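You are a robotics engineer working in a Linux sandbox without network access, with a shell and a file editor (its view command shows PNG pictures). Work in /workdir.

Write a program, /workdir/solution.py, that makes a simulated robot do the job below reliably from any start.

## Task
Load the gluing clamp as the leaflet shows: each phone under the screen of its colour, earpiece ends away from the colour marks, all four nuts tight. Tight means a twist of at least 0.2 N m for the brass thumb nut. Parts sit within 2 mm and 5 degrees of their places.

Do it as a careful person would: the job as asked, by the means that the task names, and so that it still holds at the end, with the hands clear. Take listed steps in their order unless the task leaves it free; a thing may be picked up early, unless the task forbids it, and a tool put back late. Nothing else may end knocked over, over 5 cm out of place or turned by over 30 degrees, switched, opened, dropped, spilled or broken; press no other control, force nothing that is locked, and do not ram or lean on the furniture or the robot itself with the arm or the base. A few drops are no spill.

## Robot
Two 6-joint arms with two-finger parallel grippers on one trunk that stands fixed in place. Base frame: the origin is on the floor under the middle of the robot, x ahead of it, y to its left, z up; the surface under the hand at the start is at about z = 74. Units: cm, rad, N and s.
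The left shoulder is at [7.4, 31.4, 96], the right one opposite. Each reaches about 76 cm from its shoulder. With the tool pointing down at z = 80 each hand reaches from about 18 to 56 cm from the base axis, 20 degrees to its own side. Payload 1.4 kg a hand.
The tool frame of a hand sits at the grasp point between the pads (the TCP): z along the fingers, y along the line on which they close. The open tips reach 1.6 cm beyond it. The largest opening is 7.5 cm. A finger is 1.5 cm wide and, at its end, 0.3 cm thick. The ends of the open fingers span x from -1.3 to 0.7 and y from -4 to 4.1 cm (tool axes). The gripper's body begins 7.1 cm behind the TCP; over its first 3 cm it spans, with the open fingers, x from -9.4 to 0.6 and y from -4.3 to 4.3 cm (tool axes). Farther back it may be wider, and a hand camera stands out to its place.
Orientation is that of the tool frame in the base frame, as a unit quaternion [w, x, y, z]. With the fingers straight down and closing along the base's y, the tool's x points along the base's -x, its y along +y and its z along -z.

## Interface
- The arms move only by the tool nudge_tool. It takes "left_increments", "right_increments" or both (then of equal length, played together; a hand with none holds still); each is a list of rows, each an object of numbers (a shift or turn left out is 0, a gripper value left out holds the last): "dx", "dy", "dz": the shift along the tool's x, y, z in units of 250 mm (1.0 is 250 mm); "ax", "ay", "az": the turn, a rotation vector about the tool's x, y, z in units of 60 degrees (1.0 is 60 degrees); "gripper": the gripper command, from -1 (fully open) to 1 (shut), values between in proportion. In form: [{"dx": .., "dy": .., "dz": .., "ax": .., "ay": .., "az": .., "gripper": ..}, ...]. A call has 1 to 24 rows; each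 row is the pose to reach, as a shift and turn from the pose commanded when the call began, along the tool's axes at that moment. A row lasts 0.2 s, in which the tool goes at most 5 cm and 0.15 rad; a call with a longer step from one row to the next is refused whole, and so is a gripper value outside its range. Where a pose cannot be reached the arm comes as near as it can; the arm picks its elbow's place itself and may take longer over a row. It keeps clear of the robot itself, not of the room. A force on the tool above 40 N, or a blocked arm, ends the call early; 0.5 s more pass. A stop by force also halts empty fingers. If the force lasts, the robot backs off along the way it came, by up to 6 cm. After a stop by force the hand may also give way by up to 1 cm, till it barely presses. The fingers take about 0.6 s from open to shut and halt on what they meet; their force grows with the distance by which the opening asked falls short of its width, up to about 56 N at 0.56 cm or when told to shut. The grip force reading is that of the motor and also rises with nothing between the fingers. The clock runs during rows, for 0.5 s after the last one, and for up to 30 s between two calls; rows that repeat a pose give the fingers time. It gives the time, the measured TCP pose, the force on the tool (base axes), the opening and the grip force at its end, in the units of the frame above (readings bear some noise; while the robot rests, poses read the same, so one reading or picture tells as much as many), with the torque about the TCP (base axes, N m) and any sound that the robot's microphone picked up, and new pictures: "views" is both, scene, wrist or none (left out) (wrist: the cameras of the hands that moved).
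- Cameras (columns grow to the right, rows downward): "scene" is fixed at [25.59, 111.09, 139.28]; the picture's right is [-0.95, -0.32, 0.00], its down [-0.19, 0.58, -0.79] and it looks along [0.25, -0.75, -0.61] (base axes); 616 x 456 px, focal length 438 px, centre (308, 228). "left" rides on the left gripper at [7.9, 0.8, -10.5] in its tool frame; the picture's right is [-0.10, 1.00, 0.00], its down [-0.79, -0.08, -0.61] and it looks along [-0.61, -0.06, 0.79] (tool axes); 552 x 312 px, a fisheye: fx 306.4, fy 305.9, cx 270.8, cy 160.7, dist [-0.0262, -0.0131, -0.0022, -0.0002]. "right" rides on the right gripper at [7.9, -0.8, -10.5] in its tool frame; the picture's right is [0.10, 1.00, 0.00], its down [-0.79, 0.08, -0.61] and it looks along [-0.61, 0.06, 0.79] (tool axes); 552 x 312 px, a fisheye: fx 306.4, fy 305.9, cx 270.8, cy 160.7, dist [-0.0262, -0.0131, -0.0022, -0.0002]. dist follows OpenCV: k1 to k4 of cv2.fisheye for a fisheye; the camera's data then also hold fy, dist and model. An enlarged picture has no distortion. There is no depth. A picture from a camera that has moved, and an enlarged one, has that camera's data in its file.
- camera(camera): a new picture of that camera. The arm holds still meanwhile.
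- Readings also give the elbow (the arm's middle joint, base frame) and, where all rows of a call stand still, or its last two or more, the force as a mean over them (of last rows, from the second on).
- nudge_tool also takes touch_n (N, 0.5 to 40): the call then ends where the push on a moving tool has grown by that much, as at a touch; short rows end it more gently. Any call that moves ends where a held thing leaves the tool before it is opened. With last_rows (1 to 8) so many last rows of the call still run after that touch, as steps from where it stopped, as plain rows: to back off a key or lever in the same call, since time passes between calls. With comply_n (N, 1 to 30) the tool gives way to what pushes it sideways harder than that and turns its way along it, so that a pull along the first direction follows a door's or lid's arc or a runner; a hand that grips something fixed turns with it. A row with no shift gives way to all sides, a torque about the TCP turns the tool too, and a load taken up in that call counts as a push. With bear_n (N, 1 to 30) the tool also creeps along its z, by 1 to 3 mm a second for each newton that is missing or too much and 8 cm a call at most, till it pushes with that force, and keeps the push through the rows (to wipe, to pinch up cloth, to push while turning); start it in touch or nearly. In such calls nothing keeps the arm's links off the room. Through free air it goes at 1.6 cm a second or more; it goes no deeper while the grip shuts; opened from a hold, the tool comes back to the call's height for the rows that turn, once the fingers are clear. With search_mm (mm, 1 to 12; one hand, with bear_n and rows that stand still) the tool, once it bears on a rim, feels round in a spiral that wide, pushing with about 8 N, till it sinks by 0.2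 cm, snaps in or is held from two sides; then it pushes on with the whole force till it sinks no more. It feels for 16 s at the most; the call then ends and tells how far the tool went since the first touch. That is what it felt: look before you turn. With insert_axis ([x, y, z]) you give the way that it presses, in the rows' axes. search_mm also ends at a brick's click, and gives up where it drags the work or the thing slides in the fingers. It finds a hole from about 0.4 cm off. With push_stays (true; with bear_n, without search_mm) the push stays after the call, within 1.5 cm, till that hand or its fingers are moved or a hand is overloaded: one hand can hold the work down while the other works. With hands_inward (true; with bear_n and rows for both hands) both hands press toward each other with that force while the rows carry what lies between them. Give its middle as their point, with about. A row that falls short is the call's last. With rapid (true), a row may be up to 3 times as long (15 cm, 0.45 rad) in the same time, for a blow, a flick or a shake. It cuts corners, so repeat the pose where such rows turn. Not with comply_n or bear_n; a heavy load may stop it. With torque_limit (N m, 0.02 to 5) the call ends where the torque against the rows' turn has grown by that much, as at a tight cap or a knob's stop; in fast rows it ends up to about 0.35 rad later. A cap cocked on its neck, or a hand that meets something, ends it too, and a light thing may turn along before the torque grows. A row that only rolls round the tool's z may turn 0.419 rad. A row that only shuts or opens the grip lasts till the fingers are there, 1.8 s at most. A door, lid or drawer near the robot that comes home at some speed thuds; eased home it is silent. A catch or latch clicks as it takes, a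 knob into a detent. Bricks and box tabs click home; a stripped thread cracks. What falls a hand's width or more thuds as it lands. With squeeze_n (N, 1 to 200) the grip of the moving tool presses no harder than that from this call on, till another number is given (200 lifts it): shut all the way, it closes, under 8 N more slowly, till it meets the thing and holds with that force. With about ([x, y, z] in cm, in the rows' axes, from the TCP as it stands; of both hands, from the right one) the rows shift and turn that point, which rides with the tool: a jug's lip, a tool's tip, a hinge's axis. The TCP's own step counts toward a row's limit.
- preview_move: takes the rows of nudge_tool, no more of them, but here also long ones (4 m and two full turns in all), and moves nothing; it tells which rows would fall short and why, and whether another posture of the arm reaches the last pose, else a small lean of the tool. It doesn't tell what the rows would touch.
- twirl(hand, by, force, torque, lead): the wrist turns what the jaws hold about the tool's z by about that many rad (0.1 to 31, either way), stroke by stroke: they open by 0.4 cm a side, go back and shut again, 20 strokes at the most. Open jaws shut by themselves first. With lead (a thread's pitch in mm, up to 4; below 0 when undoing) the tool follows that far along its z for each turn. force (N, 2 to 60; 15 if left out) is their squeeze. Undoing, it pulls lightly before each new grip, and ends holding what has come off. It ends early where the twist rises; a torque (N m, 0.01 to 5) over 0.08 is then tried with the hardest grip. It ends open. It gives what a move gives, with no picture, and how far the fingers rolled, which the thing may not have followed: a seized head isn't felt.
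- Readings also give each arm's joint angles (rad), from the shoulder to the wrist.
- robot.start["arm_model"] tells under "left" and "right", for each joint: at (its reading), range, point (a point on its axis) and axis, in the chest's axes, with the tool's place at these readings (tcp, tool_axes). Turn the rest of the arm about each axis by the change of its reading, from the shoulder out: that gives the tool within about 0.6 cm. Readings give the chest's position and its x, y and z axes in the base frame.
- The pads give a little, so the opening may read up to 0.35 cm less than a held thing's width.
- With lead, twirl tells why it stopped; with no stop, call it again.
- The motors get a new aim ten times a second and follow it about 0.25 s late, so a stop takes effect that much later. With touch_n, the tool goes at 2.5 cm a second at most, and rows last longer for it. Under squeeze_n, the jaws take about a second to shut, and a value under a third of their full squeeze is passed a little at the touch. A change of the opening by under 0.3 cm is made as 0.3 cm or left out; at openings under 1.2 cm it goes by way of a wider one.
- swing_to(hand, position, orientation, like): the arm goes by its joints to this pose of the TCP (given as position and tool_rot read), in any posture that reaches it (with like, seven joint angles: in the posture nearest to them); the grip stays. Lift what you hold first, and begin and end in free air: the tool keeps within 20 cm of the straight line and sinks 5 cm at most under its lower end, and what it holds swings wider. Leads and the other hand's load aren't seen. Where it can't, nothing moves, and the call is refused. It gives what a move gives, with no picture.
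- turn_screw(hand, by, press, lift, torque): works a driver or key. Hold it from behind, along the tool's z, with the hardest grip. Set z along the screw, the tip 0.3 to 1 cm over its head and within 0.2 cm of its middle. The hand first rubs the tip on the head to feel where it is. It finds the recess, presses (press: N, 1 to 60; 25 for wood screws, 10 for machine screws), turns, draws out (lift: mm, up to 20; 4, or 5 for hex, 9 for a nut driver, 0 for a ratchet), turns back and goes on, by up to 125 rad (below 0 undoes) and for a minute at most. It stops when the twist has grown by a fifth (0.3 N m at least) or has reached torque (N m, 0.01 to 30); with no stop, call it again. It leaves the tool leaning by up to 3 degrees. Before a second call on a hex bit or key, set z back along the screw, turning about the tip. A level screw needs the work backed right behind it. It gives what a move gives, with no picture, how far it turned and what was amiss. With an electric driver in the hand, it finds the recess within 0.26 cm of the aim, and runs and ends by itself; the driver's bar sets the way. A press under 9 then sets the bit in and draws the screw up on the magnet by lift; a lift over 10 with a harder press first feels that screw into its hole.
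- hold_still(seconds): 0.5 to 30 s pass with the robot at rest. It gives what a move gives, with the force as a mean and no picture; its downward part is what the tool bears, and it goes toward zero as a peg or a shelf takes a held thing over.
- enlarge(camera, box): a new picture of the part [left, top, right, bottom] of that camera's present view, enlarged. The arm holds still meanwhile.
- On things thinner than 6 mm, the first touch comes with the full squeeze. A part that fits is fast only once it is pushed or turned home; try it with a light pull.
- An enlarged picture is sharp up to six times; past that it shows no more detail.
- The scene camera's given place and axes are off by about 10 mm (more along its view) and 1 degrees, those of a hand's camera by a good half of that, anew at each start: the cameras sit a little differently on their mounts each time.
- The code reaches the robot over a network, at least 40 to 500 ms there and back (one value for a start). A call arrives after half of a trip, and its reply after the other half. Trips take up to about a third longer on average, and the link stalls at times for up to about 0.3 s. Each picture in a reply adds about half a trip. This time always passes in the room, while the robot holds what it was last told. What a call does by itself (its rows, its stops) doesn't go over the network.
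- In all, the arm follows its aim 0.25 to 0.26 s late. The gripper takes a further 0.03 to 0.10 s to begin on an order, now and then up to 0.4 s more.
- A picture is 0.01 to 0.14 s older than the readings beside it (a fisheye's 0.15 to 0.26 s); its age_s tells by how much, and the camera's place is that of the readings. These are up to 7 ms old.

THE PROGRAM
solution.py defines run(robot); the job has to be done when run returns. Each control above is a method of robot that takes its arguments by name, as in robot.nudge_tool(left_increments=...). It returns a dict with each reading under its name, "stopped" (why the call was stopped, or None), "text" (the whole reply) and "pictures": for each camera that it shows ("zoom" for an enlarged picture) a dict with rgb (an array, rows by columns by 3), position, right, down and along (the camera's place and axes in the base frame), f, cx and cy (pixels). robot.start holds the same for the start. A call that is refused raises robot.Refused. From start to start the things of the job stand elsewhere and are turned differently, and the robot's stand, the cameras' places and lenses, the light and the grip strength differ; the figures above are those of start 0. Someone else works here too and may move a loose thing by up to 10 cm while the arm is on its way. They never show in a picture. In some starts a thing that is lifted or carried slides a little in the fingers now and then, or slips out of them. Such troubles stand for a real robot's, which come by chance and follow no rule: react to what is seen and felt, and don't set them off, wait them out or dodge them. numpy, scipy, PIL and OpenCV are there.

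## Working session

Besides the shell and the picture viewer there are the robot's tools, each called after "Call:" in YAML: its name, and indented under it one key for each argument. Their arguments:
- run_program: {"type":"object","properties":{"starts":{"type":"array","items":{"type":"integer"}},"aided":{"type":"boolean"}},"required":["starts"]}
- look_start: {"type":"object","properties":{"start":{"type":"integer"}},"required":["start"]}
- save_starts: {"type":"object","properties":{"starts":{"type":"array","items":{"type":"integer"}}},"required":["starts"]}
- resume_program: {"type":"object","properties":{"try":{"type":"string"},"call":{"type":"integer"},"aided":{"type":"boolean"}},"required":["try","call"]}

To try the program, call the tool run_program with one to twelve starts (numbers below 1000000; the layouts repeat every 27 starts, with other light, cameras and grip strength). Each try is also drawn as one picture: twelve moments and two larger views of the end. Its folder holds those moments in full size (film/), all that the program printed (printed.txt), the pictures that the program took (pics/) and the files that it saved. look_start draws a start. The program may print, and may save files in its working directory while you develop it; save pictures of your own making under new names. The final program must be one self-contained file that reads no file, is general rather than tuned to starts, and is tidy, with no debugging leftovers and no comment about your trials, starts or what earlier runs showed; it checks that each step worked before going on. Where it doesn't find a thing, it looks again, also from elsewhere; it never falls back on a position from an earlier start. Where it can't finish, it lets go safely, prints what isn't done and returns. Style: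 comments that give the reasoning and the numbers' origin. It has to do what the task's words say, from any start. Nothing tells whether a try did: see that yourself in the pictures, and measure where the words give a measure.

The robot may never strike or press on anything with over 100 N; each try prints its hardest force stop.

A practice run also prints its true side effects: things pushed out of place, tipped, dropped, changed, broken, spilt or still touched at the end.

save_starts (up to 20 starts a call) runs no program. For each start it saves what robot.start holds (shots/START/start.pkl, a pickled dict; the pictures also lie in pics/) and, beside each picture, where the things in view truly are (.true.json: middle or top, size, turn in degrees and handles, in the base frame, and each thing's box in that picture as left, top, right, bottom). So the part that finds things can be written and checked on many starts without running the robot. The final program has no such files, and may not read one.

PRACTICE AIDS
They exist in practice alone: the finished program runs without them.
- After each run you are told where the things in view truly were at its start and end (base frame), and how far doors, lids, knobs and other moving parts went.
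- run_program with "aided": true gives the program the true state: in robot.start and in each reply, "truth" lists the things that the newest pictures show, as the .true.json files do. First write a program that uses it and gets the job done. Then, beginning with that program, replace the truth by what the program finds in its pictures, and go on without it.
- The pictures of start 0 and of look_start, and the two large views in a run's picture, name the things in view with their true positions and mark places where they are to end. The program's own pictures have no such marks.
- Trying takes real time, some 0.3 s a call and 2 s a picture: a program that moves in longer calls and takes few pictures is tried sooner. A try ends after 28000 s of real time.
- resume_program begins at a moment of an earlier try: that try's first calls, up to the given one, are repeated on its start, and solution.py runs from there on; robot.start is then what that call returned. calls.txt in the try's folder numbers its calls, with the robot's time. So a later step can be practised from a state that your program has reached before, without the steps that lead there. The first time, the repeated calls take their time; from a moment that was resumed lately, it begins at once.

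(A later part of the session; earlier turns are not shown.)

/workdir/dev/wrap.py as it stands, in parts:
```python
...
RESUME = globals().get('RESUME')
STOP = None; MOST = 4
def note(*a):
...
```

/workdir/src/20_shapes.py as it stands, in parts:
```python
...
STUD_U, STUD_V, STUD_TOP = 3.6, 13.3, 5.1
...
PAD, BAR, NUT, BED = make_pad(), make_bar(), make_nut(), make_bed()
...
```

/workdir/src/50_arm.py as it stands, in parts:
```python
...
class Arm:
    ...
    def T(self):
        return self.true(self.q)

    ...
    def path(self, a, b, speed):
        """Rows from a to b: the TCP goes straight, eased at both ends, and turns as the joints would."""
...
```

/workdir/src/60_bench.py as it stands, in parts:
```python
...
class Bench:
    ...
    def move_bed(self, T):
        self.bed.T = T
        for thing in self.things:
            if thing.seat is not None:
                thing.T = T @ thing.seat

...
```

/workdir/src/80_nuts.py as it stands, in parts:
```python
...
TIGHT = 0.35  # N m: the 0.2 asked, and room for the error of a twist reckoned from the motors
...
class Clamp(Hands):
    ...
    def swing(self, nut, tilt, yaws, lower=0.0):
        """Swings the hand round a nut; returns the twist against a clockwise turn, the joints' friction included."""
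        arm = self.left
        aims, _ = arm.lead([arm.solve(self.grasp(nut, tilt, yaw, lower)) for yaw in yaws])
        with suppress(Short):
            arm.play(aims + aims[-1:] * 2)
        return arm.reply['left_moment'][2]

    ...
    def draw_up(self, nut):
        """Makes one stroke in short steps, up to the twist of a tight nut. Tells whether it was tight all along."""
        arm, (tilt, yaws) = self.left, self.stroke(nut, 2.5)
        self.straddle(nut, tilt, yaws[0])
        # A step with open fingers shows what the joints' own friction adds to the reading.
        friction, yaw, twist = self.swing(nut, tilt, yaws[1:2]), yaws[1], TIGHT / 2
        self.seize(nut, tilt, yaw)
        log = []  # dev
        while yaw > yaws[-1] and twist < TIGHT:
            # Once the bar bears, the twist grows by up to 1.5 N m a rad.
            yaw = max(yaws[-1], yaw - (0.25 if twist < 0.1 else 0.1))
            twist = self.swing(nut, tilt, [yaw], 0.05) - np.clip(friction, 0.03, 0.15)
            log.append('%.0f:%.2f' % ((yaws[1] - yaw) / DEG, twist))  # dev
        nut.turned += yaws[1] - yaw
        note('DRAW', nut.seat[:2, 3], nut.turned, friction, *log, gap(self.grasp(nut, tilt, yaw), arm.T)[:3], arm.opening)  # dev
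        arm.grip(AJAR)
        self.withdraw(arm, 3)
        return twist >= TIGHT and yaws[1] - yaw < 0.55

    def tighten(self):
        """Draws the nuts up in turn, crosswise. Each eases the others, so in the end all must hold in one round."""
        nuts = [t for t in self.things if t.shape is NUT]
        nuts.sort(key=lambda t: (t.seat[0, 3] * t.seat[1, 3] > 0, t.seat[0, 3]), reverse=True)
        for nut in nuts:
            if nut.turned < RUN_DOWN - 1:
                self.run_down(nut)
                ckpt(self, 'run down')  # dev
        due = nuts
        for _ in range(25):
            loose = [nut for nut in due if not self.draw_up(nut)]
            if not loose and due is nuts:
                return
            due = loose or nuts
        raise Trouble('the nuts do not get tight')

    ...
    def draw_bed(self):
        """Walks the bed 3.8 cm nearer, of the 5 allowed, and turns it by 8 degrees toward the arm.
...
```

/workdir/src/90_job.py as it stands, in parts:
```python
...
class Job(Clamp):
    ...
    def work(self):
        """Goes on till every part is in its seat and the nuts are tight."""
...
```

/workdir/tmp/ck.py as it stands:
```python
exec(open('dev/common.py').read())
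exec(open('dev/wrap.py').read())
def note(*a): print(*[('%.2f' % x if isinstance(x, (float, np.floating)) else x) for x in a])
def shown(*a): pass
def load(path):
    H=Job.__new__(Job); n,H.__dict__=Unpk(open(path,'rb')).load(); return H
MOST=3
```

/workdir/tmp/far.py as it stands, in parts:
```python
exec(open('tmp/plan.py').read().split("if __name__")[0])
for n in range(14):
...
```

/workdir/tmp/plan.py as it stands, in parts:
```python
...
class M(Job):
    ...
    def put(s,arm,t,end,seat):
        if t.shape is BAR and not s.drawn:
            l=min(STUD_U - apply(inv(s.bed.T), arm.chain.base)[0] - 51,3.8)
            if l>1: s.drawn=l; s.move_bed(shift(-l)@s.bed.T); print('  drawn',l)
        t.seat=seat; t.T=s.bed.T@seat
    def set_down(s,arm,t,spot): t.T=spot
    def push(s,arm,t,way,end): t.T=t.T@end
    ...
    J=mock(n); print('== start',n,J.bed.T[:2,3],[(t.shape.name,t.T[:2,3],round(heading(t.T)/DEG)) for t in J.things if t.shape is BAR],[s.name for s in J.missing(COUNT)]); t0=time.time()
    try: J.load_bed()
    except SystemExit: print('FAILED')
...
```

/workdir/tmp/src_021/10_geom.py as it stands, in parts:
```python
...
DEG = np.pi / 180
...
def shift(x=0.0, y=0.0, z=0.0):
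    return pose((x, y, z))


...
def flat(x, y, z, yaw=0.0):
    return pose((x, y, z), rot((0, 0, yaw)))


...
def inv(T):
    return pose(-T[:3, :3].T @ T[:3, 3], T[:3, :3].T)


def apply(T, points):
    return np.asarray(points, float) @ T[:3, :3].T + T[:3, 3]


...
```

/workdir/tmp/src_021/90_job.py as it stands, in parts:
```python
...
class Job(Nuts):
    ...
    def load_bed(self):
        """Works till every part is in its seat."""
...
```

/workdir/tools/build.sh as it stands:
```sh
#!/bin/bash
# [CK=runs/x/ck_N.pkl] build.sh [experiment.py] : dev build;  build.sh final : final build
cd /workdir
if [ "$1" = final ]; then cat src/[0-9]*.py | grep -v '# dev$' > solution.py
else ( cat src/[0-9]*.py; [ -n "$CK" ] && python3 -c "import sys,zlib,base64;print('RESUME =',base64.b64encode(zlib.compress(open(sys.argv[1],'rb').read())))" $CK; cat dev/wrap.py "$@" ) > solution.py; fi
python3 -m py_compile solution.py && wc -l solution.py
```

```bash
cd /workdir && python3 - <<'E'
import sys; sys.path.insert(0,'/workdir/tools'); from ed import *
sub(80,'''"""Makes one stroke in short steps, up to the twist of a tight nut. Tells whether it was tight all along."""''','''"""Makes one stroke in short steps. Returns the angle at which the nut is tight, infinite if it is not."""''')
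sub(80,"friction, yaw, twist = self.swing(nut, tilt, yaws[1:2]), yaws[1], TIGHT / 2","friction, yaw, twist = self.swing(nut, tilt, yaws[1:2]), yaws[1], 0.0")
sub(80,"""            # Once the bar bears, the twist grows by up to 1.5 N m a rad.
            yaw = max(yaws[-1], yaw - (0.25 if twist < 0.1 else 0.1))
""","""            # Once the bar bears, the twist grows by up to 3 N m a rad; only a free nut gets longer steps.
            yaw = max(yaws[-1], yaw - (0.22 if twist < 0.12 and yaws[1] - yaw > 0.25 else 0.11))
""")
sub(80,"        return twist >= TIGHT and yaws[1] - yaw < 0.55\n","        return yaws[1] - yaw if twist >= TIGHT else np.inf\n")
sub(80,"""            loose = [nut for nut in due if not self.draw_up(nut)]
            if not loose and due is nuts:
                return
            due = loose or nuts
""","""            angles = [self.draw_up(nut) for nut in due]
            # The fingers may turn by 0.4 rad before they bear on the knurl.
            if due is nuts and max(angles) < 0.6:
                return
            due = [nut for nut, angle in zip(due, angles) if angle == np.inf] or nuts
""")
sub('tmp/plan.py',"""        if t.shape is BAR and not s.drawn:
            l=min(STUD_U - apply(inv(s.bed.T), arm.chain.base)[0] - 51,3.8)
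            if l>1: s.drawn=l; s.move_bed(shift(-l)@s.bed.T); print('  drawn',l)
""","")
sub('tmp/plan.py',"    def set_down(","    def draw_bed(s): s.move_bed(s.bed.T@flat(-3.8,-.3,0,8*DEG)); print('  drawn')\n    def tighten(s): pass\n    def set_down(")
sub('tmp/plan.py',"J.load_bed()","J.work()")
L=__import__('pickle').load(open('runs/026_start7/log.pkl','rb'))
print({k for n,kk,r,p in L for k in r if not k.startswith(('left','right','chest'))})
E
(timeout 500 python3 tmp/plan.py q 12 2 9 > tmp/o1.txt 2>&1 &  timeout 500 python3 tmp/plan.py q 6 13 1 > tmp/o2.txt 2>&1; wait); cut -c1-150 tmp/o1.txt tmp/o2.txt
```

```text
{'stopped', 'arm_model', '1.40 times; it has an f, cx and cy of its own', 'time_s', 'real'}
== start 12 [61.7 15.0] [('bar', array([49.5, 15.0]), 90), ('bar', array([44.9, 15.0]), 90)] []
PLAN blue phone [47.1 58.2 75.0] to [ 0.0 -8.4  0.6] hold [0.3 0.0 1.0] 34.00 roll 0.00  0s
RELAY right blue screen [ 47.1 -15.0  75.5] to [47.1 -6.0 75.5] 0.00 hold [-1.2  0.0  1.5] 0.00  1s
PLAN blue screen [47.1 -6.0 75.5] to [ 0.0 -8.4  0.9] hold [-0.2  0.0  1.3] 34.00 roll 0.00  1s
RELAY right gold screen [ 47.1 -24.0  75.5] to [47.1 -6.0 75.5] 0.00 hold [-1.2  0.0  1.5] 0.00  2s
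  look pad
RAKE left pad [65.8 59.9 75.2] -41.00 by [ 3.1 -2.9  0.0  0.0  0.0 47.7] from [-7.2 -1.0 -0.6] 9 39.00  3s
PLAN pad [68.9 57.0 75.2] to [ 0.0 -8.4  1.7] hold [-4.8  0.0  0.7] 39.00 roll 0.00  9s
RELAY right platen [63.3 -6.0 75.2] to [47.1 -6.0 76.0] -30.00 hold [-1.7  0.0  0.8] 34.00  10s
RELAY right platen [ 66.1 -14.4  75.2] to [47.1 -6.0 76.0] 180.00 hold [ 1.7 -0.0  0.8] 34.00  10s
RELAY right platen [ 54.4 -31.9  75.2] to [47.1 -6.0 76.0] 0.00 hold [-1.7  0.0  1.0] 0.00  11s
PLAN platen [47.1 -6.0 76.0] to [ 0.0 -8.4  2.5] hold [-0.7  0.0  0.8] 34.00 roll 0.00  11s
PLAN bar [49.5 15.0 75.4] to [-3.6  0.0  3.5] hold [-1.4  0.0  0.8] 23.00 roll 4.00  13s
far bar None None  13s
  drawn
PLAN bar [44.9 15.0 75.4] to [3.6 0.0 3.5] hold [-0.3  0.0  0.7] 29.00 roll 7.00  13s
PLAN nut [38.2  5.8 75.8] to [  3.6 -13.3   5.7] hold [-1.1 -0.3  0.4] 39.00 roll 0.00  14s
RELAY left nut [38.2 28.2 75.4] to [43.3 21.7 75.8] -12.49 hold [-0.2  0.0  0.8] 10.00  16s
STROKE [ -3.6 -13.3   5.7] -8.59 34.00 [ 50.1 -50.1]  16s
STROKE [  3.6 -13.3   5.7] -5.88 47.00 [ 35.8 -35.8]  16s
STROKE [-3.6 13.3  5.7] -12.65 0.00 [ 85.9 -85.9]  16s
STROKE [ 3.6 13.3  5.7] -10.45 23.00 [ 64.5 -64.5]  16s
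== start 2 [56.7 20.0] [('bar', array([44.5, 20.0]), 90), ('bar', array([39.9, 20.0]), 90)] []
RELAY right gold screen [ 42.1 -19.0  75.5] to [42.1 -1.0 75.5] 0.00 hold [-1.2  0.0  1.5] 0.00  1s
  look pad
RAKE left pad [55.1 64.1 75.2] 118.00 by [-7.1 -3.8  0.0  0.0  0.0  0.0] from [ 0.0 -4.2 -0.6] 9 39.00  4s
PLAN platen [58.3 -1.0 75.2] to [0.0 8.4 2.5] hold [-0.7  0.0  0.8] 34.00 roll 0.00  4s
RELAY right platen [ 58.3 -10.0  75.2] to [42.1 -1.0 76.0] 0.00 hold [-2.2  0.0  1.0] 16.00  4s
RELAY right platen [ 54.9 -27.2  75.2] to [42.1 -1.0 76.0] 0.00 hold [-1.2  0.0  1.0] 0.00  5s
far bar 5.99 7.00  5s
PLAN bar [39.9 20.0 75.4] to [3.6 0.0 3.5] hold [-2.4  0.0  0.8] 23.00 roll 7.00  5s
RELAY left nut [35.2 33.0 75.4] to [43.2 20.0 75.8] -30.05 hold [-0.2 -0.1  0.8] 10.00  7s
STROKE [ -3.6 -13.3   5.7] -11.06 23.00 [ 71.6 -71.6]  7s
STROKE [  3.6 -13.3   5.7] -8.15 39.00 [ 50.1 -50.1]  7s
STROKE [-3.6 13.3  5.7] -12.62 8.00 [ 85.9 -85.9]  8s
STROKE [ 3.6 13.3  5.7] -10.14 29.00 [ 64.5 -64.5]  8s
== start 9 [51.7 30.0] [('bar', array([39.5, 30.0]), 90), ('bar', array([34.9, 30.0]), 90)] []
  look pad
RAKE left pad [58.7 72.4 75.2] 130.00 by [ 3.6 -3.7  0.0  0.0  0.0 59.6] from [ 7.2  1.0 -0.6] 11 43.00  2s
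RAKE left pad [62.3 68.7 75.2] -170.11 by [-0.1 -2.3  0.0  0.0  0.0 27.6] from [ 2.6 -4.2 -0.6] 5 47.00  3s
PLAN pad [62.2 66.4 75.2] to [ 0.0 -8.4  1.7] hold [ 4.3 -0.0  0.7] 39.00 roll 0.00  3s
RELAY right platen [ 53.6 -12.6  75.2] to [37.1  9.0 76.0] 180.00 hold [ 1.4 -0.0  1.0] 8.00  4s
far bar 0.03 0.00  4s
RELAY right nut [28.1 12.6 75.4] to [38.2 21.0 75.8] -107.26 hold [ 1.1 -0.3  0.4] 39.00  6s
STROKE [ -3.6 -13.3   5.7] -12.71 0.00 [ 85.9 -85.9]  6s
STROKE [  3.6 -13.3   5.7] -12.12 16.00 [ 85.9 -85.9]  6s
STROKE [-3.6 13.3  5.7] -12.71 0.00 [ 85.9 -85.9]  6s
STROKE [ 3.6 13.3  5.7] -12.12 16.00 [ 85.9 -85.9]  6s
== start 6 [56.7 15.0] [('bar', array([44.5, 15.0]), 90), ('bar', array([39.9, 15.0]), 90)] []
RELAY left blue phone [44.0 59.7 75.0] to [42.7 46.0 75.0] -60.00 hold [ 1.2 -0.0  1.2] 0.00  3s
PLAN blue screen [ 42.1 -15.0  75.5] to [ 0.0 -8.4  0.9] hold [-0.2  0.0  1.3] 34.00 roll 0.00  4s
RELAY right gold screen [ 42.1 -24.0  75.5] to [42.1 -6.0 75.5] 0.00 hold [-1.2  0.0  1.5] 0.00  4s
  look pad
RAKE left pad [57.5 58.8 75.2] -74.00 by [-7.7 -2.2  0.0  0.0  0.0  0.0] from [ 0.0  4.2 -0.6] 9 34.00  7s
RELAY right platen [58.3 -6.0 75.2] to [42.1 -6.0 76.0] 0.00 hold [-1.9  0.0  0.9] 23.00  7s
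RELAY right platen [ 64.8 -14.4  75.2] to [42.1 -6.0 76.0] 180.00 hold [ 2.0 -0.0  0.8] 29.00  8s
  look platen
RAKE right platen [ 62.3 -29.4  75.2] 86.00 by [-6.0  0.4  0.0  0.0  0.0  0.0] from [ 0.0 -4.3 -0.6] 7 29.00  12s
RELAY right platen [ 56.3 -29.0  75.2] to [42.1 -6.0 76.0] 0.00 hold [-1.2  0.0  1.0] 0.00  12s
far bar 7.99 7.00  12s
PLAN bar [39.9 15.0 75.4] to [3.6 0.0 3.5] hold [-1.3  0.0  0.7] 29.00 roll 7.00  13s
PLAN nut [33.2  5.8 75.8] to [  3.6 -13.3   5.7] hold [-0.9 -0.5  0.5] 34.00 roll 0.00  14s
RELAY left nut [32.1 38.5 75.4] to [43.2 15.0 75.8] -102.19 hold [0.2 0.0 0.7] 30.00  15s
STROKE [ -3.6 -13.3   5.7] -9.82 29.00 [ 57.3 -57.3]  16s
STROKE [  3.6 -13.3   5.7] -7.15 43.00 [ 43.0 -43.0]  16s
STROKE [-3.6 13.3  5.7] -12.62 8.00 [ 85.9 -85.9]  16s
STROKE [ 3.6 13.3  5.7] -10.17 29.00 [ 64.5 -64.5]  16s
== start 13 [56.7 25.0] [('bar', array([44.5, 25.0]), 90), ('bar', array([39.9, 25.0]), 90)] []
  look pad
RAKE left pad [59.3 67.2 75.2] 127.00 by [ 3.4 -3.9  0.0  0.0  0.0 59.6] from [ 7.2  1.0 -0.6] 11 39.00  2s
PLAN pad [62.7 63.3 75.2] to [ 0.0 -8.4  1.7] hold [ 4.3 -0.0  0.7] 39.00 roll 0.00  2s
PLAN platen [58.3 -5.0 75.2] to [0.0 0.0 2.5] hold [-2.3  0.0  0.7] 39.00 roll 0.00  3s
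RELAY right platen [ 58.3 -22.0  75.2] to [42.1  4.0 76.0] 180.00 hold [ 1.2 -0.0  1.0] 16.00  3s
far bar 5.01 6.00  3s
PLAN bar [39.9 25.0 75.4] to [3.6 0.0 3.5] hold [-2.4  0.0  0.8] 23.00 roll 6.00  4s
STROKE [ -3.6 -13.3   5.7] -12.36 8.00 [ 85.9 -85.9]  5s
STROKE [ 3.6 13.3  5.7] -9.82 29.00 [ 57.3 -57.3]  5s
STROKE [  3.6 -13.3   5.7] -8.81 34.00 [ 50.1 -50.1]  5s
STROKE [-3.6 13.3  5.7] -12.62 8.00 [ 85.9 -85.9]  5s
== start 1 [46.7 15.0] [('bar', array([34.5, 15.0]), 90), ('bar', array([29.9, 15.0]), 90)] []
RELAY right gold screen [ 32.1 -24.0  75.5] to [32.1 -6.0 75.5] 0.00 hold [-1.2  0.0  1.5] 0.00  1s
RELAY right platen [ 46.1 -17.8  75.2] to [32.1 -6.0 76.0] 180.00 hold [ 1.2 -0.0  1.0] 0.00  1s
RELAY right platen [ 49.2 -30.6  75.2] to [32.1 -6.0 76.0] 0.00 hold [-1.2  0.0  1.0] 0.00  1s
far bar 0.00 0.00  1s
RELAY left nut [22.2 21.6 75.4] to [32.7 35.0 75.8] 10.62 hold [0.8 0.0 0.5] 60.00  4s
STROKE [ -3.6 -13.3   5.7] -12.63 0.00 [ 85.9 -85.9]  4s
STROKE [ 3.6 13.3  5.7] -12.71 0.00 [ 85.9 -85.9]  4s
STROKE [  3.6 -13.3   5.7] -11.05 23.00 [ 71.6 -71.6]  4s
STROKE [-3.6 13.3  5.7] -12.71 0.00 [ 85.9 -85.9]  4s
```

```bash
cd /workdir && sed -i 's/STOP = None; MOST = 4/STOP = None; MOST = 6/' dev/wrap.py && tools/build.sh
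```

```text
2253 solution.py
```

Call:
run_program:
  starts: [1,2,3,4,5,6,8,9,10,11,12,13]

```text
start 1: the program ran to its end; ended at 2740 s after 1410 calls; force stops 0; side effects: none; picture: runs/027_start1/film.png
truly, at the start (base frame, cm): gluing clamp bed middle [46.7, 15.0, 77.6], turned -90.0 degrees; open white phone middle [32.1, 45.0, 74.8], turned -90.0 degrees; white replacement screen middle [32.1, -6.0, 75.4], turned -90.0 degrees; orange foam pad middle [48.3, 60.5, 74.8], turned 34.0 degrees; black platen middle [48.3, -6.0, 74.8], turned -90.0 degrees; open gold phone middle [32.1, 36.0, 74.8], turned -90.0 degrees; gold replacement screen middle [32.1, -24.0, 75.4], turned -90.0 degrees; orange foam pad middle [53.1, 49.2, 74.8], turned -81.0 degrees; black platen middle [46.1, -17.8, 74.8], turned 104.0 degrees; open blue phone middle [31.4, 57.3, 74.8], turned 46.0 degrees; blue replacement screen middle [32.1, -15.0, 75.4], turned -90.0 degrees; orange foam pad middle [47.9, 39.7, 74.8], turned -67.0 degrees; black platen middle [49.2, -30.6, 74.8], turned -120.0 degrees; red clamp bar middle [34.5, 15.0, 74.9], turned -90.0 degrees; red clamp bar middle [29.9, 15.0, 74.9], turned -90.0 degrees; brass thumb nut middle [22.2, 21.6, 74.7], turned -7.0 degrees
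truly, at the end (base frame, cm): gluing clamp bed middle [46.7, 15.0, 77.6], turned -90.0 degrees; open white phone middle [46.7, 23.4, 76.2], turned -90.0 degrees; white replacement screen middle [46.6, 23.4, 76.6], turned -90.0 degrees; orange foam pad middle [46.8, 6.5, 77.1], turned 90.0 degrees; black platen middle [46.6, 23.3, 77.9], turned -90.0 degrees; open gold phone middle [46.7, 15.0, 76.2], turned -90.0 degrees; gold replacement screen middle [46.7, 15.0, 76.6], turned -90.0 degrees; orange foam pad middle [46.8, 14.9, 77.1], turned -90.0 degrees; black platen middle [46.7, 15.0, 77.9], turned 90.0 degrees; open blue phone middle [46.7, 6.6, 76.2], turned -90.0 degrees; blue replacement screen middle [46.7, 6.5, 76.6], turned -90.0 degrees; orange foam pad middle [46.7, 23.4, 77.1], turned -90.0 degrees; black platen middle [46.8, 6.6, 77.9], turned -90.0 degrees; red clamp bar middle [43.1, 15.0, 78.8], turned -90.0 degrees; red clamp bar middle [50.3, 15.1, 78.8], turned -90.0 degrees; brass thumb nut middle [43.1, 28.3, 80.1], turned -14.0 degrees
Trying again: the pad does not slide
The clamp is loaded and all four nuts are tight.

start 2: the program ran to its end; ended at 3334 s after 1873 calls; force stops 1, the hardest at 58 N; side effects: none; picture: runs/027_start2/film.png
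truly, at the start (base frame, cm): gluing clamp bed middle [56.7, 20.0, 77.6], turned -90.0 degrees; open white phone middle [42.1, 50.0, 74.8], turned -90.0 degrees; white replacement screen middle [42.1, -1.0, 75.4], turned -90.0 degrees; orange foam pad middle [55.1, 64.1, 74.8], turned 28.0 degrees; black platen middle [58.3, -1.0, 74.8], turned -90.0 degrees; open gold phone middle [42.1, 41.0, 74.8], turned -90.0 degrees; gold replacement screen middle [42.1, -19.0, 75.4], turned -90.0 degrees; orange foam pad middle [58.3, 50.0, 74.8], turned -90.0 degrees; black platen middle [58.3, -10.0, 74.8], turned -90.0 degrees; open blue phone middle [42.1, 59.0, 74.8], turned -90.0 degrees; blue replacement screen middle [42.1, -10.0, 75.4], turned -90.0 degrees; orange foam pad middle [58.3, 41.0, 74.8], turned -90.0 degrees; black platen middle [54.9, -27.2, 74.7], turned 11.0 degrees; red clamp bar middle [44.5, 20.0, 74.9], turned -90.0 degrees; red clamp bar middle [39.9, 20.0, 74.9], turned -90.0 degrees; brass thumb nut middle [35.2, 33.0, 75.1], turned -120.0 degrees
truly, at the end (base frame, cm): gluing clamp bed middle [56.7, 20.0, 77.6], turned -90.0 degrees; open white phone middle [56.7, 28.3, 76.2], turned -90.0 degrees; white replacement screen middle [56.7, 28.3, 76.6], turned -90.0 degrees; orange foam pad middle [56.7, 11.6, 77.1], turned 90.0 degrees; black platen middle [56.7, 28.4, 77.9], turned -90.0 degrees; open gold phone middle [56.7, 19.9, 76.2], turned -90.0 degrees; gold replacement screen middle [56.7, 19.9, 76.6], turned -90.0 degrees; orange foam pad middle [56.8, 20.0, 77.1], turned -90.0 degrees; black platen middle [56.8, 19.9, 77.9], turned -90.0 degrees; open blue phone middle [56.7, 11.6, 76.2], turned -90.0 degrees; blue replacement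 screen middle [56.7, 11.6, 76.6], turned -90.0 degrees; orange foam pad middle [56.8, 28.3, 77.1], turned -91.0 degrees; black platen middle [56.7, 11.7, 77.9], turned -90.0 degrees; red clamp bar middle [53.2, 20.0, 78.8], turned -90.0 degrees; red clamp bar middle [60.3, 19.9, 78.8], turned -90.0 degrees; brass thumb nut middle [60.3, 6.7, 80.0], turned -49.0 degrees
Trying again: the left arm stopped: stopped in row 2 (left hand): the force on the tool passed its limit at 58 N (the readings are from after the stop); the commanded pose is now the measured one
Trying again: the nut does not lie between the fingers as planned
The clamp is loaded and all four nuts are tight.

start 3: the program ran to its end; ended at 3420 s after 1787 calls; force stops 0; side effects: none; picture: runs/027_start3/film.png
truly, at the start (base frame, cm): gluing clamp bed middle [51.7, 20.0, 77.6], turned -90.0 degrees; open white phone middle [37.1, 50.0, 74.8], turned -90.0 degrees; white replacement screen middle [37.1, -1.0, 75.4], turned -90.0 degrees; orange foam pad middle [53.3, 61.9, 74.8], turned 111.0 degrees; black platen middle [47.5, -11.8, 74.8], turned -158.0 degrees; open gold phone middle [37.1, 41.0, 74.8], turned -90.0 degrees; gold replacement screen middle [37.1, -19.0, 75.4], turned -90.0 degrees; orange foam pad middle [53.3, 50.0, 74.8], turned -90.0 degrees; black platen middle [60.0, -12.2, 74.8], turned -156.0 degrees; open blue phone middle [31.1, 65.5, 74.8], turned -50.0 degrees; blue replacement screen middle [37.1, -10.0, 75.4], turned -90.0 degrees; orange foam pad middle [53.3, 41.0, 74.8], turned -90.0 degrees; black platen middle [53.4, -26.1, 74.7], turned 179.0 degrees; red clamp bar middle [39.5, 20.0, 74.9], turned -90.0 degrees; red clamp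 bar middle [34.9, 20.0, 74.9], turned -90.0 degrees; brass thumb nut middle [27.0, 28.5, 75.0], turned 84.0 degrees
truly, at the end (base frame, cm): gluing clamp bed middle [51.7, 20.0, 77.6], turned -90.0 degrees; open white phone middle [51.7, 28.4, 76.2], turned -90.0 degrees; white replacement screen middle [51.7, 28.4, 76.6], turned -90.0 degrees; orange foam pad middle [51.8, 11.5, 77.1], turned 90.0 degrees; black platen middle [51.7, 28.4, 77.9], turned -90.0 degrees; open gold phone middle [51.7, 20.0, 76.2], turned -90.0 degrees; gold replacement screen middle [51.7, 20.0, 76.6], turned -90.0 degrees; orange foam pad middle [51.7, 20.0, 77.1], turned -90.0 degrees; black platen middle [51.6, 11.6, 77.9], turned -90.0 degrees; open blue phone middle [51.7, 11.6, 76.2], turned -90.0 degrees; blue replacement screen middle [51.7, 11.6, 76.6], turned -90.0 degrees; black platen middle [51.7, 20.0, 77.9], turned 90.0 degrees; red clamp bar middle [48.1, 20.0, 78.8], turned -90.0 degrees; red clamp bar middle [55.3, 20.1, 78.8], turned -90.0 degrees; brass thumb nut middle [48.1, 6.7, 80.0], turned 161.0 degrees; brass thumb nut middle [55.3, 6.7, 80.0], turned 136.0 degrees
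Trying again: the platen does not slide
Trying again: the platen does not lie between the fingers as planned
Trying again: the platen does not lie between the fingers as planned
Trying again: the platen does not lie between the fingers as planned
Trying again: the platen does not lie between the fingers as planned
Trying again: the platen does not lie between the fingers as planned
Trying again: the nut is not made out in the fingers
While laying it back: the nut is not made out in the fingers
The clamp is loaded and all four nuts are tight.

start 4: the program ran to its end; ended at 2454 s after 1161 calls; force stops 0; side effects: none; picture: runs/027_start4/film.png
truly, at the start (base frame, cm): gluing clamp bed middle [56.7, 20.0, 77.6], turned -90.0 degrees; open white phone middle [36.6, 48.3, 74.8], turned 90.0 degrees; white replacement screen middle [42.1, -1.0, 75.4], turned -90.0 degrees; orange foam pad middle [58.3, 59.0, 74.8], turned -90.0 degrees; black platen middle [58.3, -1.0, 74.8], turned -90.0 degrees; open gold phone middle [42.1, 41.0, 74.8], turned -90.0 degrees; gold replacement screen middle [42.1, -19.0, 75.4], turned -90.0 degrees; orange foam pad middle [58.3, 50.0, 74.8], turned -90.0 degrees; black platen middle [65.0, -11.1, 74.8], turned -85.0 degrees; open blue phone middle [37.0, 64.2, 74.8], turned 158.0 degrees; blue replacement screen middle [42.1, -10.0, 75.4], turned -90.0 degrees; orange foam pad middle [58.3, 41.0, 74.8], turned -90.0 degrees; black platen middle [51.9, -20.8, 74.8], turned 16.0 degrees; red clamp bar middle [44.5, 20.0, 74.9], turned -90.0 degrees; red clamp bar middle [39.9, 20.0, 74.9], turned -90.0 degrees; brass thumb nut middle [32.0, 31.8, 74.7], turned 42.0 degrees
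truly, at the end (base frame, cm): gluing clamp bed middle [56.7, 20.0, 77.6], turned -90.0 degrees; open white phone middle [56.7, 28.4, 76.2], turned -90.0 degrees; white replacement screen middle [56.7, 28.4, 76.6], turned -90.0 degrees; orange foam pad middle [56.7, 11.5, 77.1], turned -89.0 degrees; black platen middle [56.7, 28.4, 77.9], turned -90.0 degrees; open gold phone middle [56.7, 20.0, 76.2], turned -90.0 degrees; gold replacement screen middle [56.7, 20.0, 76.6], turned -90.0 degrees; orange foam pad middle [56.8, 20.0, 77.1], turned -90.0 degrees; black platen middle [56.7, 20.0, 77.9], turned -91.0 degrees; open blue phone middle [56.7, 11.6, 76.2], turned -90.0 degrees; blue replacement screen middle [56.8, 11.5, 76.6], turned -90.0 degrees; orange foam pad middle [56.8, 28.4, 77.1], turned -90.0 degrees; black platen middle [56.7, 11.6, 77.9], turned -90.0 degrees; red clamp bar middle [53.0, 20.1, 78.8], turned -90.0 degrees; red clamp bar middle [60.3, 20.1, 78.8], turned -90.0 degrees; brass thumb nut middle [32.0, 31.8, 74.7], turned 42.0 degrees
Trying again: a bar is not found
Trying again: a bar is not found
Trying again: a bar is not found
Trying again: a bar is not found
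Trying again: a bar is not found
Trying again: a bar is not found
Not done: a bar is not found. Not in place: bar, nut, nut, nut, nut; the nuts are not all tight.

start 5: the program ran to its end; ended at 2706 s after 1326 calls; force stops 0; side effects: none; picture: runs/027_start5/film.png
truly, at the start (base frame, cm): gluing clamp bed middle [46.7, 15.0, 77.6], turned -90.0 degrees; open white phone middle [32.1, 45.0, 74.8], turned -90.0 degrees; white replacement screen middle [32.1, -6.0, 75.4], turned -90.0 degrees; orange foam pad middle [48.5, 59.5, 74.8], turned 45.0 degrees; black platen middle [48.3, -6.0, 74.8], turned -90.0 degrees; open gold phone middle [32.1, 36.0, 74.8], turned -90.0 degrees; gold replacement screen middle [32.1, -24.0, 75.4], turned -90.0 degrees; orange foam pad middle [48.3, 45.0, 74.8], turned -90.0 degrees; black platen middle [53.4, -19.2, 74.8], turned 84.0 degrees; open blue phone middle [26.3, 56.9, 74.8], turned 45.0 degrees; blue replacement screen middle [32.1, -15.0, 75.4], turned -90.0 degrees; orange foam pad middle [48.3, 36.0, 74.8], turned -90.0 degrees; black platen middle [48.2, -31.6, 74.7], turned -135.0 degrees; red clamp bar middle [34.5, 15.0, 74.9], turned -90.0 degrees; red clamp bar middle [29.9, 15.0, 74.9], turned -90.0 degrees; brass thumb nut middle [22.5, 35.0, 75.0], turned 142.0 degrees
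truly, at the end (base frame, cm): gluing clamp bed middle [46.7, 15.0, 77.6], turned -90.0 degrees; open white phone middle [46.7, 23.5, 76.2], turned -90.0 degrees; white replacement screen middle [46.6, 23.4, 76.6], turned -90.0 degrees; orange foam pad middle [46.6, 6.6, 77.1], turned 90.0 degrees; black platen middle [46.7, 23.4, 77.9], turned -90.0 degrees; open gold phone middle [46.6, 15.0, 76.2], turned -90.0 degrees; gold replacement screen middle [46.6, 15.1, 76.6], turned -90.0 degrees; black platen middle [46.6, 15.1, 77.9], turned 90.0 degrees; open blue phone middle [46.6, 6.6, 76.2], turned -90.0 degrees; blue replacement screen middle [46.6, 6.6, 76.6], turned -90.0 degrees; orange foam pad middle [46.7, 23.4, 77.1], turned -90.0 degrees; black platen middle [46.7, 6.7, 77.9], turned -90.0 degrees; red clamp bar middle [43.1, 15.1, 78.8], turned -90.0 degrees; red clamp bar middle [50.3, 15.1, 78.8], turned -90.0 degrees; brass thumb nut middle [43.1, 1.7, 80.0], turned 114.0 degrees; brass thumb nut middle [50.3, 28.3, 80.1], turned 154.0 degrees
Trying again: the pad does not lie between the fingers as planned
The clamp is loaded and all four nuts are tight.

start 6: the program ran to its end; ended at 3312 s after 1899 calls; force stops 0; side effects: none; picture: runs/027_start6/film.png
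truly, at the start (base frame, cm): gluing clamp bed middle [56.7, 15.0, 77.6], turned -90.0 degrees; open white phone middle [42.1, 45.0, 74.8], turned -90.0 degrees; white replacement screen middle [42.1, -6.0, 75.4], turned -90.0 degrees; orange foam pad middle [57.5, 58.8, 74.8], turned -164.0 degrees; black platen middle [58.3, -6.0, 74.8], turned -90.0 degrees; open gold phone middle [42.1, 36.0, 74.8], turned -90.0 degrees; gold replacement screen middle [42.1, -24.0, 75.4], turned -90.0 degrees; orange foam pad middle [58.3, 45.0, 74.8], turned -90.0 degrees; black platen middle [64.8, -14.4, 74.8], turned 98.0 degrees; open blue phone middle [44.0, 59.7, 74.8], turned 108.0 degrees; blue replacement screen middle [42.1, -15.0, 75.4], turned -90.0 degrees; orange foam pad middle [58.3, 36.0, 74.8], turned -90.0 degrees; black platen middle [62.3, -29.4, 74.8], turned -4.0 degrees; red clamp bar middle [44.5, 15.0, 74.9], turned -90.0 degrees; red clamp bar middle [39.9, 15.0, 74.9], turned -90.0 degrees; brass thumb nut middle [32.1, 38.5, 74.9], turned 172.0 degrees
truly, at the end (base frame, cm): gluing clamp bed middle [56.6, 15.0, 77.6], turned -90.0 degrees; open white phone middle [56.7, 23.3, 76.2], turned -90.0 degrees; white replacement screen middle [56.7, 23.3, 76.6], turned -90.0 degrees; orange foam pad middle [56.7, 6.6, 77.1], turned -90.0 degrees; black platen middle [56.7, 23.4, 77.9], turned -90.0 degrees; open gold phone middle [56.6, 14.9, 76.2], turned -90.0 degrees; gold replacement screen middle [56.7, 15.0, 76.6], turned -90.0 degrees; orange foam pad middle [56.8, 15.0, 77.1], turned -90.0 degrees; black platen middle [56.7, 15.0, 77.9], turned 90.0 degrees; open blue phone middle [56.7, 6.6, 76.2], turned -90.0 degrees; blue replacement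 screen middle [56.7, 6.6, 76.6], turned -90.0 degrees; orange foam pad middle [56.7, 23.2, 77.1], turned -90.0 degrees; black platen middle [56.7, 6.5, 77.9], turned 90.0 degrees; red clamp bar middle [53.1, 15.0, 78.8], turned -90.0 degrees; red clamp bar middle [60.3, 15.0, 78.8], turned -90.0 degrees; brass thumb nut middle [53.0, 1.7, 79.9], turned 119.0 degrees
Trying again: the pad does not slide
Trying again: the platen does not slide
Trying again: the platen does not slide
Trying again: the platen does not slide
Trying again: the platen does not slide
Trying again: the nut is not made out in the fingers
While laying it back: the nut is not made out in the fingers
Trying again: a nut is not made out on its stud
The clamp is loaded and all four nuts are tight.

start 8: the program ran to its end; ended at 2790 s after 1498 calls; force stops 0; side effects: none; picture: runs/027_start8/film.png
truly, at the start (base frame, cm): gluing clamp bed middle [56.7, 25.0, 77.6], turned -90.0 degrees; open white phone middle [42.1, 55.0, 74.8], turned -90.0 degrees; white replacement screen middle [42.1, 4.0, 75.4], turned -90.0 degrees; orange foam pad middle [58.3, 64.0, 74.8], turned -90.0 degrees; black platen middle [58.3, 4.0, 74.8], turned -90.0 degrees; open gold phone middle [44.1, 46.7, 74.8], turned -99.0 degrees; gold replacement screen middle [42.1, -14.0, 75.4], turned -90.0 degrees; orange foam pad middle [58.3, 55.0, 74.8], turned -90.0 degrees; black platen middle [58.3, -5.0, 74.8], turned -90.0 degrees; open blue phone middle [44.0, 69.3, 74.8], turned 162.0 degrees; blue replacement screen middle [42.1, -5.0, 75.4], turned -90.0 degrees; orange foam pad middle [58.3, 46.0, 74.8], turned -90.0 degrees; black platen middle [52.7, -18.8, 74.8], turned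 144.0 degrees; red clamp bar middle [44.5, 25.0, 74.9], turned -90.0 degrees; red clamp bar middle [39.9, 25.0, 74.9], turned -90.0 degrees; brass thumb nut middle [34.3, 39.1, 75.1], turned 167.0 degrees
truly, at the end (base frame, cm): gluing clamp bed middle [56.7, 25.0, 77.6], turned -90.0 degrees; open white phone middle [56.7, 33.4, 76.2], turned -90.0 degrees; white replacement screen middle [56.7, 33.4, 76.6], turned -90.0 degrees; orange foam pad middle [56.8, 16.7, 77.1], turned -90.0 degrees; black platen middle [56.6, 33.4, 77.9], turned -90.0 degrees; open gold phone middle [56.7, 25.0, 76.2], turned -90.0 degrees; gold replacement screen middle [56.7, 25.0, 76.6], turned -90.0 degrees; orange foam pad middle [56.7, 33.3, 77.1], turned -90.0 degrees; black platen middle [56.7, 24.9, 77.9], turned -90.0 degrees; open blue phone middle [56.7, 16.5, 76.2], turned -90.0 degrees; blue replacement screen middle [56.7, 16.5, 76.6], turned -90.0 degrees; orange foam pad middle [56.8, 25.0, 77.1], turned -90.0 degrees; black platen middle [56.9, 16.6, 77.9], turned 90.0 degrees; red clamp bar middle [53.1, 25.0, 78.8], turned 90.0 degrees; red clamp bar middle [60.3, 24.9, 78.8], turned 90.0 degrees; brass thumb nut middle [53.1, 38.3, 80.1], turned -92.0 degrees
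Trying again: the pad does not lie between the fingers as planned
Trying again: the bed is not made out
The clamp is loaded and all four nuts are tight.

start 9: the program ran to its end; ended at 967 s after 515 calls; force stops 0; side effects: none; picture: runs/027_start9/film.png
truly, at the start (base frame, cm): gluing clamp bed middle [51.7, 30.0, 77.6], turned -90.0 degrees; open white phone middle [37.1, 60.0, 74.8], turned -90.0 degrees; white replacement screen middle [37.1, 9.0, 75.4], turned -90.0 degrees; orange foam pad middle [58.7, 72.4, 74.8], turned 40.0 degrees; black platen middle [53.3, 9.0, 74.8], turned -90.0 degrees; open gold phone middle [37.1, 51.0, 74.8], turned -90.0 degrees; gold replacement screen middle [37.1, -9.0, 75.4], turned -90.0 degrees; orange foam pad middle [53.3, 60.0, 74.8], turned -90.0 degrees; black platen middle [53.3, 0.0, 74.8], turned -90.0 degrees; open blue phone middle [37.1, 69.0, 74.8], turned -90.0 degrees; blue replacement screen middle [37.1, 0.0, 75.4], turned -90.0 degrees; orange foam pad middle [53.3, 51.0, 74.8], turned -90.0 degrees; black platen middle [53.6, -12.6, 74.8], turned -177.0 degrees; red clamp bar middle [39.5, 30.0, 74.9], turned -90.0 degrees; red clamp bar middle [34.9, 30.0, 74.9], turned -90.0 degrees; brass thumb nut middle [28.1, 12.6, 75.1], turned 18.0 degrees
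truly, at the end (base frame, cm): gluing clamp bed middle [51.7, 30.0, 77.6], turned -90.0 degrees; open white phone middle [51.7, 38.4, 76.2], turned -90.0 degrees; white replacement screen middle [51.6, 38.4, 76.6], turned -90.0 degrees; orange foam pad middle [63.7, 70.9, 74.7], turned 98.0 degrees; black platen middle [53.3, 9.0, 74.8], turned -90.0 degrees; open gold phone middle [51.7, 30.0, 76.2], turned -90.0 degrees; gold replacement screen middle [51.6, 30.0, 76.6], turned -90.0 degrees; orange foam pad middle [51.7, 30.0, 77.2], turned -90.0 degrees; black platen middle [53.3, 0.0, 74.8], turned -90.0 degrees; open blue phone middle [51.7, 21.6, 76.2], turned -90.0 degrees; blue replacement screen middle [51.7, 21.6, 76.6], turned -90.0 degrees; orange foam pad middle [51.7, 38.4, 77.2], turned -90.0 degrees; black platen middle [53.6, -12.6, 74.8], turned -177.0 degrees; red clamp bar middle [39.5, 30.0, 74.9], turned -90.0 degrees; red clamp bar middle [34.9, 30.0, 74.9], turned -90.0 degrees; brass thumb nut middle [27.0, 31.3, 74.7], turned -42.0 degrees
Trying again: the pad does not slide
Trying again: the pad does not slide
Trying again: no hold is found for the pad
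Trying again: no hold is found for the pad
Trying again: no hold is found for the pad
Trying again: no hold is found for the pad
Not done: no hold is found for the pad. Not in place: pad, platen, platen, platen, bar, bar, nut, nut, nut, nut; the nuts are not all tight.

start 10: the program ran to its end; ended at 3320 s after 1795 calls; force stops 0; side effects: none; picture: runs/027_start10/film.png
truly, at the start (base frame, cm): gluing clamp bed middle [51.7, 25.0, 77.6], turned -90.0 degrees; open white phone middle [30.9, 54.5, 74.8], turned -92.0 degrees; white replacement screen middle [37.1, 4.0, 75.4], turned -90.0 degrees; orange foam pad middle [57.9, 65.0, 74.8], turned 173.0 degrees; black platen middle [53.3, 4.0, 74.8], turned -90.0 degrees; open gold phone middle [37.1, 46.0, 74.8], turned -90.0 degrees; gold replacement screen middle [37.1, -14.0, 75.4], turned -90.0 degrees; orange foam pad middle [53.3, 55.0, 74.8], turned -90.0 degrees; black platen middle [53.3, -5.0, 74.8], turned -90.0 degrees; open blue phone middle [46.9, 69.6, 74.8], turned 179.0 degrees; blue replacement screen middle [37.1, -5.0, 75.4], turned -90.0 degrees; orange foam pad middle [53.3, 46.0, 74.8], turned -90.0 degrees; black platen middle [54.6, -17.1, 74.8], turned 81.0 degrees; red clamp bar middle [39.5, 25.0, 74.9], turned -90.0 degrees; red clamp bar middle [34.9, 25.0, 74.9], turned -90.0 degrees; brass thumb nut middle [29.4, 66.0, 75.1], turned -133.0 degrees
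truly, at the end (base frame, cm): gluing clamp bed middle [51.7, 25.0, 77.6], turned -90.0 degrees; open white phone middle [51.7, 33.4, 76.2], turned -90.0 degrees; white replacement screen middle [51.7, 33.4, 76.6], turned -90.0 degrees; orange foam pad middle [51.8, 16.6, 77.1], turned 90.0 degrees; black platen middle [51.7, 33.4, 77.9], turned -90.0 degrees; open gold phone middle [51.7, 25.0, 76.2], turned -90.0 degrees; gold replacement screen middle [51.7, 25.0, 76.6], turned -90.0 degrees; black platen middle [51.8, 25.0, 77.9], turned -90.0 degrees; open blue phone middle [51.7, 16.6, 76.2], turned -90.0 degrees; blue replacement screen middle [51.7, 16.6, 76.6], turned -90.0 degrees; orange foam pad middle [51.7, 33.5, 77.1], turned -90.0 degrees; black platen middle [51.8, 16.5, 77.9], turned 90.0 degrees; red clamp bar middle [48.2, 25.0, 78.8], turned -90.0 degrees; red clamp bar middle [55.3, 25.1, 78.8], turned -90.0 degrees; brass thumb nut middle [48.1, 38.3, 80.1], turned -21.0 degrees; brass thumb nut middle [48.1, 11.7, 80.0], turned -35.0 degrees
Trying again: the blue phone was not where it had been seen
Trying again: the blue phone was not where it had been seen
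Trying again: the left arm stopped: stopped in row 13 (left hand): the held thing left the tool; the commanded pose is now the measured one
Trying again: the left arm stopped: ["row 2 (row 2: the arm would meet the robot's body; short by 0.3 cm and 0.017 rad)"]
Trying again: the nut is not made out in the fingers
Trying again: the fingers miss a nut
Trying again: the fingers miss a nut
The clamp is loaded and all four nuts are tight.

start 11: the program ran to its end; ended at 1022 s after 459 calls; force stops 0; side effects: none; picture: runs/027_start11/film.png
truly, at the start (base frame, cm): gluing clamp bed middle [51.7, 30.0, 77.6], turned -90.0 degrees; open white phone middle [39.3, 61.6, 74.8], turned 101.0 degrees; white replacement screen middle [37.1, 9.0, 75.4], turned -90.0 degrees; orange foam pad middle [47.2, 72.8, 74.8], turned -32.0 degrees; black platen middle [53.3, 9.0, 74.8], turned -90.0 degrees; open gold phone middle [34.8, 53.0, 74.8], turned 93.0 degrees; gold replacement screen middle [37.1, -9.0, 75.4], turned -90.0 degrees; orange foam pad middle [53.3, 60.0, 74.8], turned -90.0 degrees; black platen middle [58.0, 0.3, 74.8], turned -103.0 degrees; open blue phone middle [31.5, 72.4, 74.8], turned 76.0 degrees; blue replacement screen middle [37.1, 0.0, 75.4], turned -90.0 degrees; orange foam pad middle [53.3, 51.0, 74.8], turned -90.0 degrees; black platen middle [53.8, -18.4, 74.6], turned 82.0 degrees; red clamp bar middle [39.5, 30.0, 74.9], turned -90.0 degrees; red clamp bar middle [34.9, 30.0, 74.9], turned -90.0 degrees; brass thumb nut middle [27.1, 41.0, 74.7], turned 155.0 degrees
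truly, at the end (base frame, cm): gluing clamp bed middle [51.7, 30.0, 77.6], turned -90.0 degrees; open white phone middle [51.7, 38.4, 76.2], turned -90.0 degrees; white replacement screen middle [51.7, 38.4, 76.6], turned -90.0 degrees; orange foam pad middle [47.2, 72.8, 74.8], turned -32.0 degrees; black platen middle [53.3, 9.0, 74.8], turned -90.0 degrees; open gold phone middle [51.7, 30.0, 76.2], turned -90.0 degrees; gold replacement screen middle [36.9, 5.2, 75.0], turned -90.0 degrees; orange foam pad middle [53.3, 60.0, 74.8], turned -90.0 degrees; black platen middle [58.0, 0.3, 74.8], turned -103.0 degrees; open blue phone middle [51.7, 21.6, 76.2], turned -90.0 degrees; blue replacement screen middle [51.7, 21.6, 76.6], turned -90.0 degrees; orange foam pad middle [53.3, 51.0, 74.8], turned -90.0 degrees; black platen middle [53.8, -18.4, 74.6], turned 82.0 degrees; red clamp bar middle [39.5, 30.0, 74.9], turned -90.0 degrees; red clamp bar middle [34.9, 30.0, 74.9], turned -90.0 degrees; brass thumb nut middle [27.1, 41.0, 74.7], turned 155.0 degrees
Trying again: the left arm stopped: stopped in row 6 (left hand): the held thing left the tool; the commanded pose is now the measured one
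Trying again: the left arm stopped: stopped in row 11 (left hand): the held thing left the tool; the commanded pose is now the measured one
Trying again: the fingers did not get down beside the gold screen
Trying again: the fingers did not get down beside the gold screen
Trying again: the fingers did not get down beside the gold screen
Trying again: the fingers did not get down beside the gold screen
Trying again: the fingers did not get down beside the gold screen
Not done: the gold screen does not lie between the fingers as planned. Not in place: gold screen, pad, pad, pad, platen, platen, platen, bar, bar, nut, nut, nut, nut; the nuts are not all tight.

start 12: the program ran to its end; ended at 853 s after 469 calls; force stops 0; side effects: none; picture: runs/027_start12/film.png
truly, at the start (base frame, cm): gluing clamp bed middle [61.7, 15.0, 77.6], turned -90.0 degrees; open white phone middle [47.1, 45.0, 74.8], turned -90.0 degrees; white replacement screen middle [47.1, -6.0, 75.4], turned -90.0 degrees; orange foam pad middle [65.8, 59.9, 74.8], turned -131.0 degrees; black platen middle [63.3, -6.0, 74.8], turned -90.0 degrees; open gold phone middle [47.1, 36.0, 74.8], turned -90.0 degrees; gold replacement screen middle [47.1, -24.0, 75.4], turned -90.0 degrees; orange foam pad middle [63.3, 45.0, 74.8], turned -90.0 degrees; black platen middle [66.1, -14.4, 74.8], turned 94.0 degrees; open blue phone middle [47.1, 58.2, 74.8], turned 4.0 degrees; blue replacement screen middle [47.1, -15.0, 75.4], turned -90.0 degrees; orange foam pad middle [63.3, 36.0, 74.8], turned -90.0 degrees; black platen middle [54.4, -31.9, 74.7], turned -75.0 degrees; red clamp bar middle [49.5, 15.0, 74.9], turned -90.0 degrees; red clamp bar middle [44.9, 15.0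, 74.9], turned -90.0 degrees; brass thumb nut middle [38.2, 28.2, 75.1], turned -99.0 degrees
truly, at the end (base frame, cm): gluing clamp bed middle [61.7, 15.0, 77.6], turned -90.0 degrees; open white phone middle [61.7, 23.4, 76.2], turned -90.0 degrees; white replacement screen middle [61.8, 23.4, 76.6], turned -90.0 degrees; orange foam pad middle [65.8, 59.9, 74.8], turned -131.0 degrees; black platen middle [63.3, -6.0, 74.8], turned -90.0 degrees; open gold phone middle [61.7, 15.0, 76.2], turned -90.0 degrees; gold replacement screen middle [47.1, -24.0, 75.4], turned -90.0 degrees; orange foam pad middle [63.3, 45.0, 74.8], turned -90.0 degrees; black platen middle [66.1, -14.4, 74.8], turned 94.0 degrees; open blue phone middle [61.7, 6.6, 76.2], turned -90.0 degrees; blue replacement screen middle [61.8, 6.6, 76.6], turned -90.0 degrees; orange foam pad middle [63.3, 36.0, 74.8], turned -90.0 degrees; black platen middle [54.4, -31.9, 74.7], turned -75.0 degrees; red clamp bar middle [49.5, 15.0, 74.9], turned -90.0 degrees; red clamp bar middle [44.9, 15.0, 74.9], turned -90.0 degrees; brass thumb nut middle [38.2, 28.2, 75.1], turned -100.0 degrees
Trying again: the fingers missed the white screen
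Trying again: the fingers missed the white screen
Trying again: the fingers missed the blue screen
Trying again: the blue screen does not lie between the fingers as planned
Trying again: the fingers missed the blue screen
Trying again: the fingers missed the blue screen
Not done: the fingers missed the blue screen. Not in place: gold screen, blue screen, pad, pad, pad, platen, platen, platen, bar, bar, nut, nut, nut, nut; the nuts are not all tight.

start 13: the program ran to its end; ended at 2826 s after 1562 calls; force stops 0; side effects: none; picture: runs/027_start13/film.png
truly, at the start (base frame, cm): gluing clamp bed middle [56.7, 25.0, 77.6], turned -90.0 degrees; open white phone middle [36.1, 54.0, 74.8], turned -100.0 degrees; white replacement screen middle [42.1, 4.0, 75.4], turned -90.0 degrees; orange foam pad middle [59.3, 67.2, 74.8], turned 37.0 degrees; black platen middle [58.3, 4.0, 74.8], turned -90.0 degrees; open gold phone middle [42.1, 46.0, 74.8], turned -90.0 degrees; gold replacement screen middle [42.1, -14.0, 75.4], turned -90.0 degrees; orange foam pad middle [58.3, 55.0, 74.8], turned -90.0 degrees; black platen middle [58.3, -5.0, 74.8], turned -90.0 degrees; open blue phone middle [42.3, 68.0, 74.8], turned 55.0 degrees; blue replacement screen middle [42.1, -5.0, 75.4], turned -90.0 degrees; orange foam pad middle [58.3, 46.0, 74.8], turned -90.0 degrees; black platen middle [58.3, -22.0, 74.7], turned 40.0 degrees; red clamp bar middle [44.5, 25.0, 74.9], turned -90.0 degrees; red clamp bar middle [39.9, 25.0, 74.9], turned -90.0 degrees; brass thumb nut middle [35.6, 33.7, 75.1], turned -25.0 degrees
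truly, at the end (base frame, cm): gluing clamp bed middle [56.7, 25.0, 77.6], turned -90.0 degrees; open white phone middle [56.7, 33.4, 76.2], turned -90.0 degrees; white replacement screen middle [56.7, 33.4, 76.6], turned -90.0 degrees; orange foam pad middle [56.7, 16.6, 77.1], turned 90.0 degrees; black platen middle [56.5, 33.5, 77.9], turned -91.0 degrees; open gold phone middle [56.7, 25.0, 76.2], turned -90.0 degrees; gold replacement screen middle [56.7, 25.0, 76.6], turned -90.0 degrees; orange foam pad middle [56.8, 25.0, 77.1], turned -90.0 degrees; black platen middle [56.7, 24.9, 77.9], turned -90.0 degrees; open blue phone middle [56.7, 16.6, 76.2], turned -90.0 degrees; blue replacement screen middle [56.7, 16.6, 76.6], turned -90.0 degrees; black platen middle [56.7, 16.6, 77.9], turned 90.0 degrees; red clamp bar middle [53.2, 25.0, 78.8], turned -90.0 degrees; red clamp bar middle [60.2, 25.0, 78.8], turned 90.0 degrees; brass thumb nut middle [53.1, 38.3, 80.1], turned 82.0 degrees; brass thumb nut middle [60.3, 38.3, 80.0], turned 147.0 degrees
Trying again: the pad does not slide
Trying again: the pad does not slide
Trying again: the pad does not slide
Trying again: the left arm stopped: stopped in row 12 (left hand): the held thing left the tool; the commanded pose is now the measured one
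Trying again: the left arm stopped: stopped in row 6 (left hand): the held thing left the tool; the commanded pose is now the measured one
The clamp is loaded and all four nuts are tight.
```

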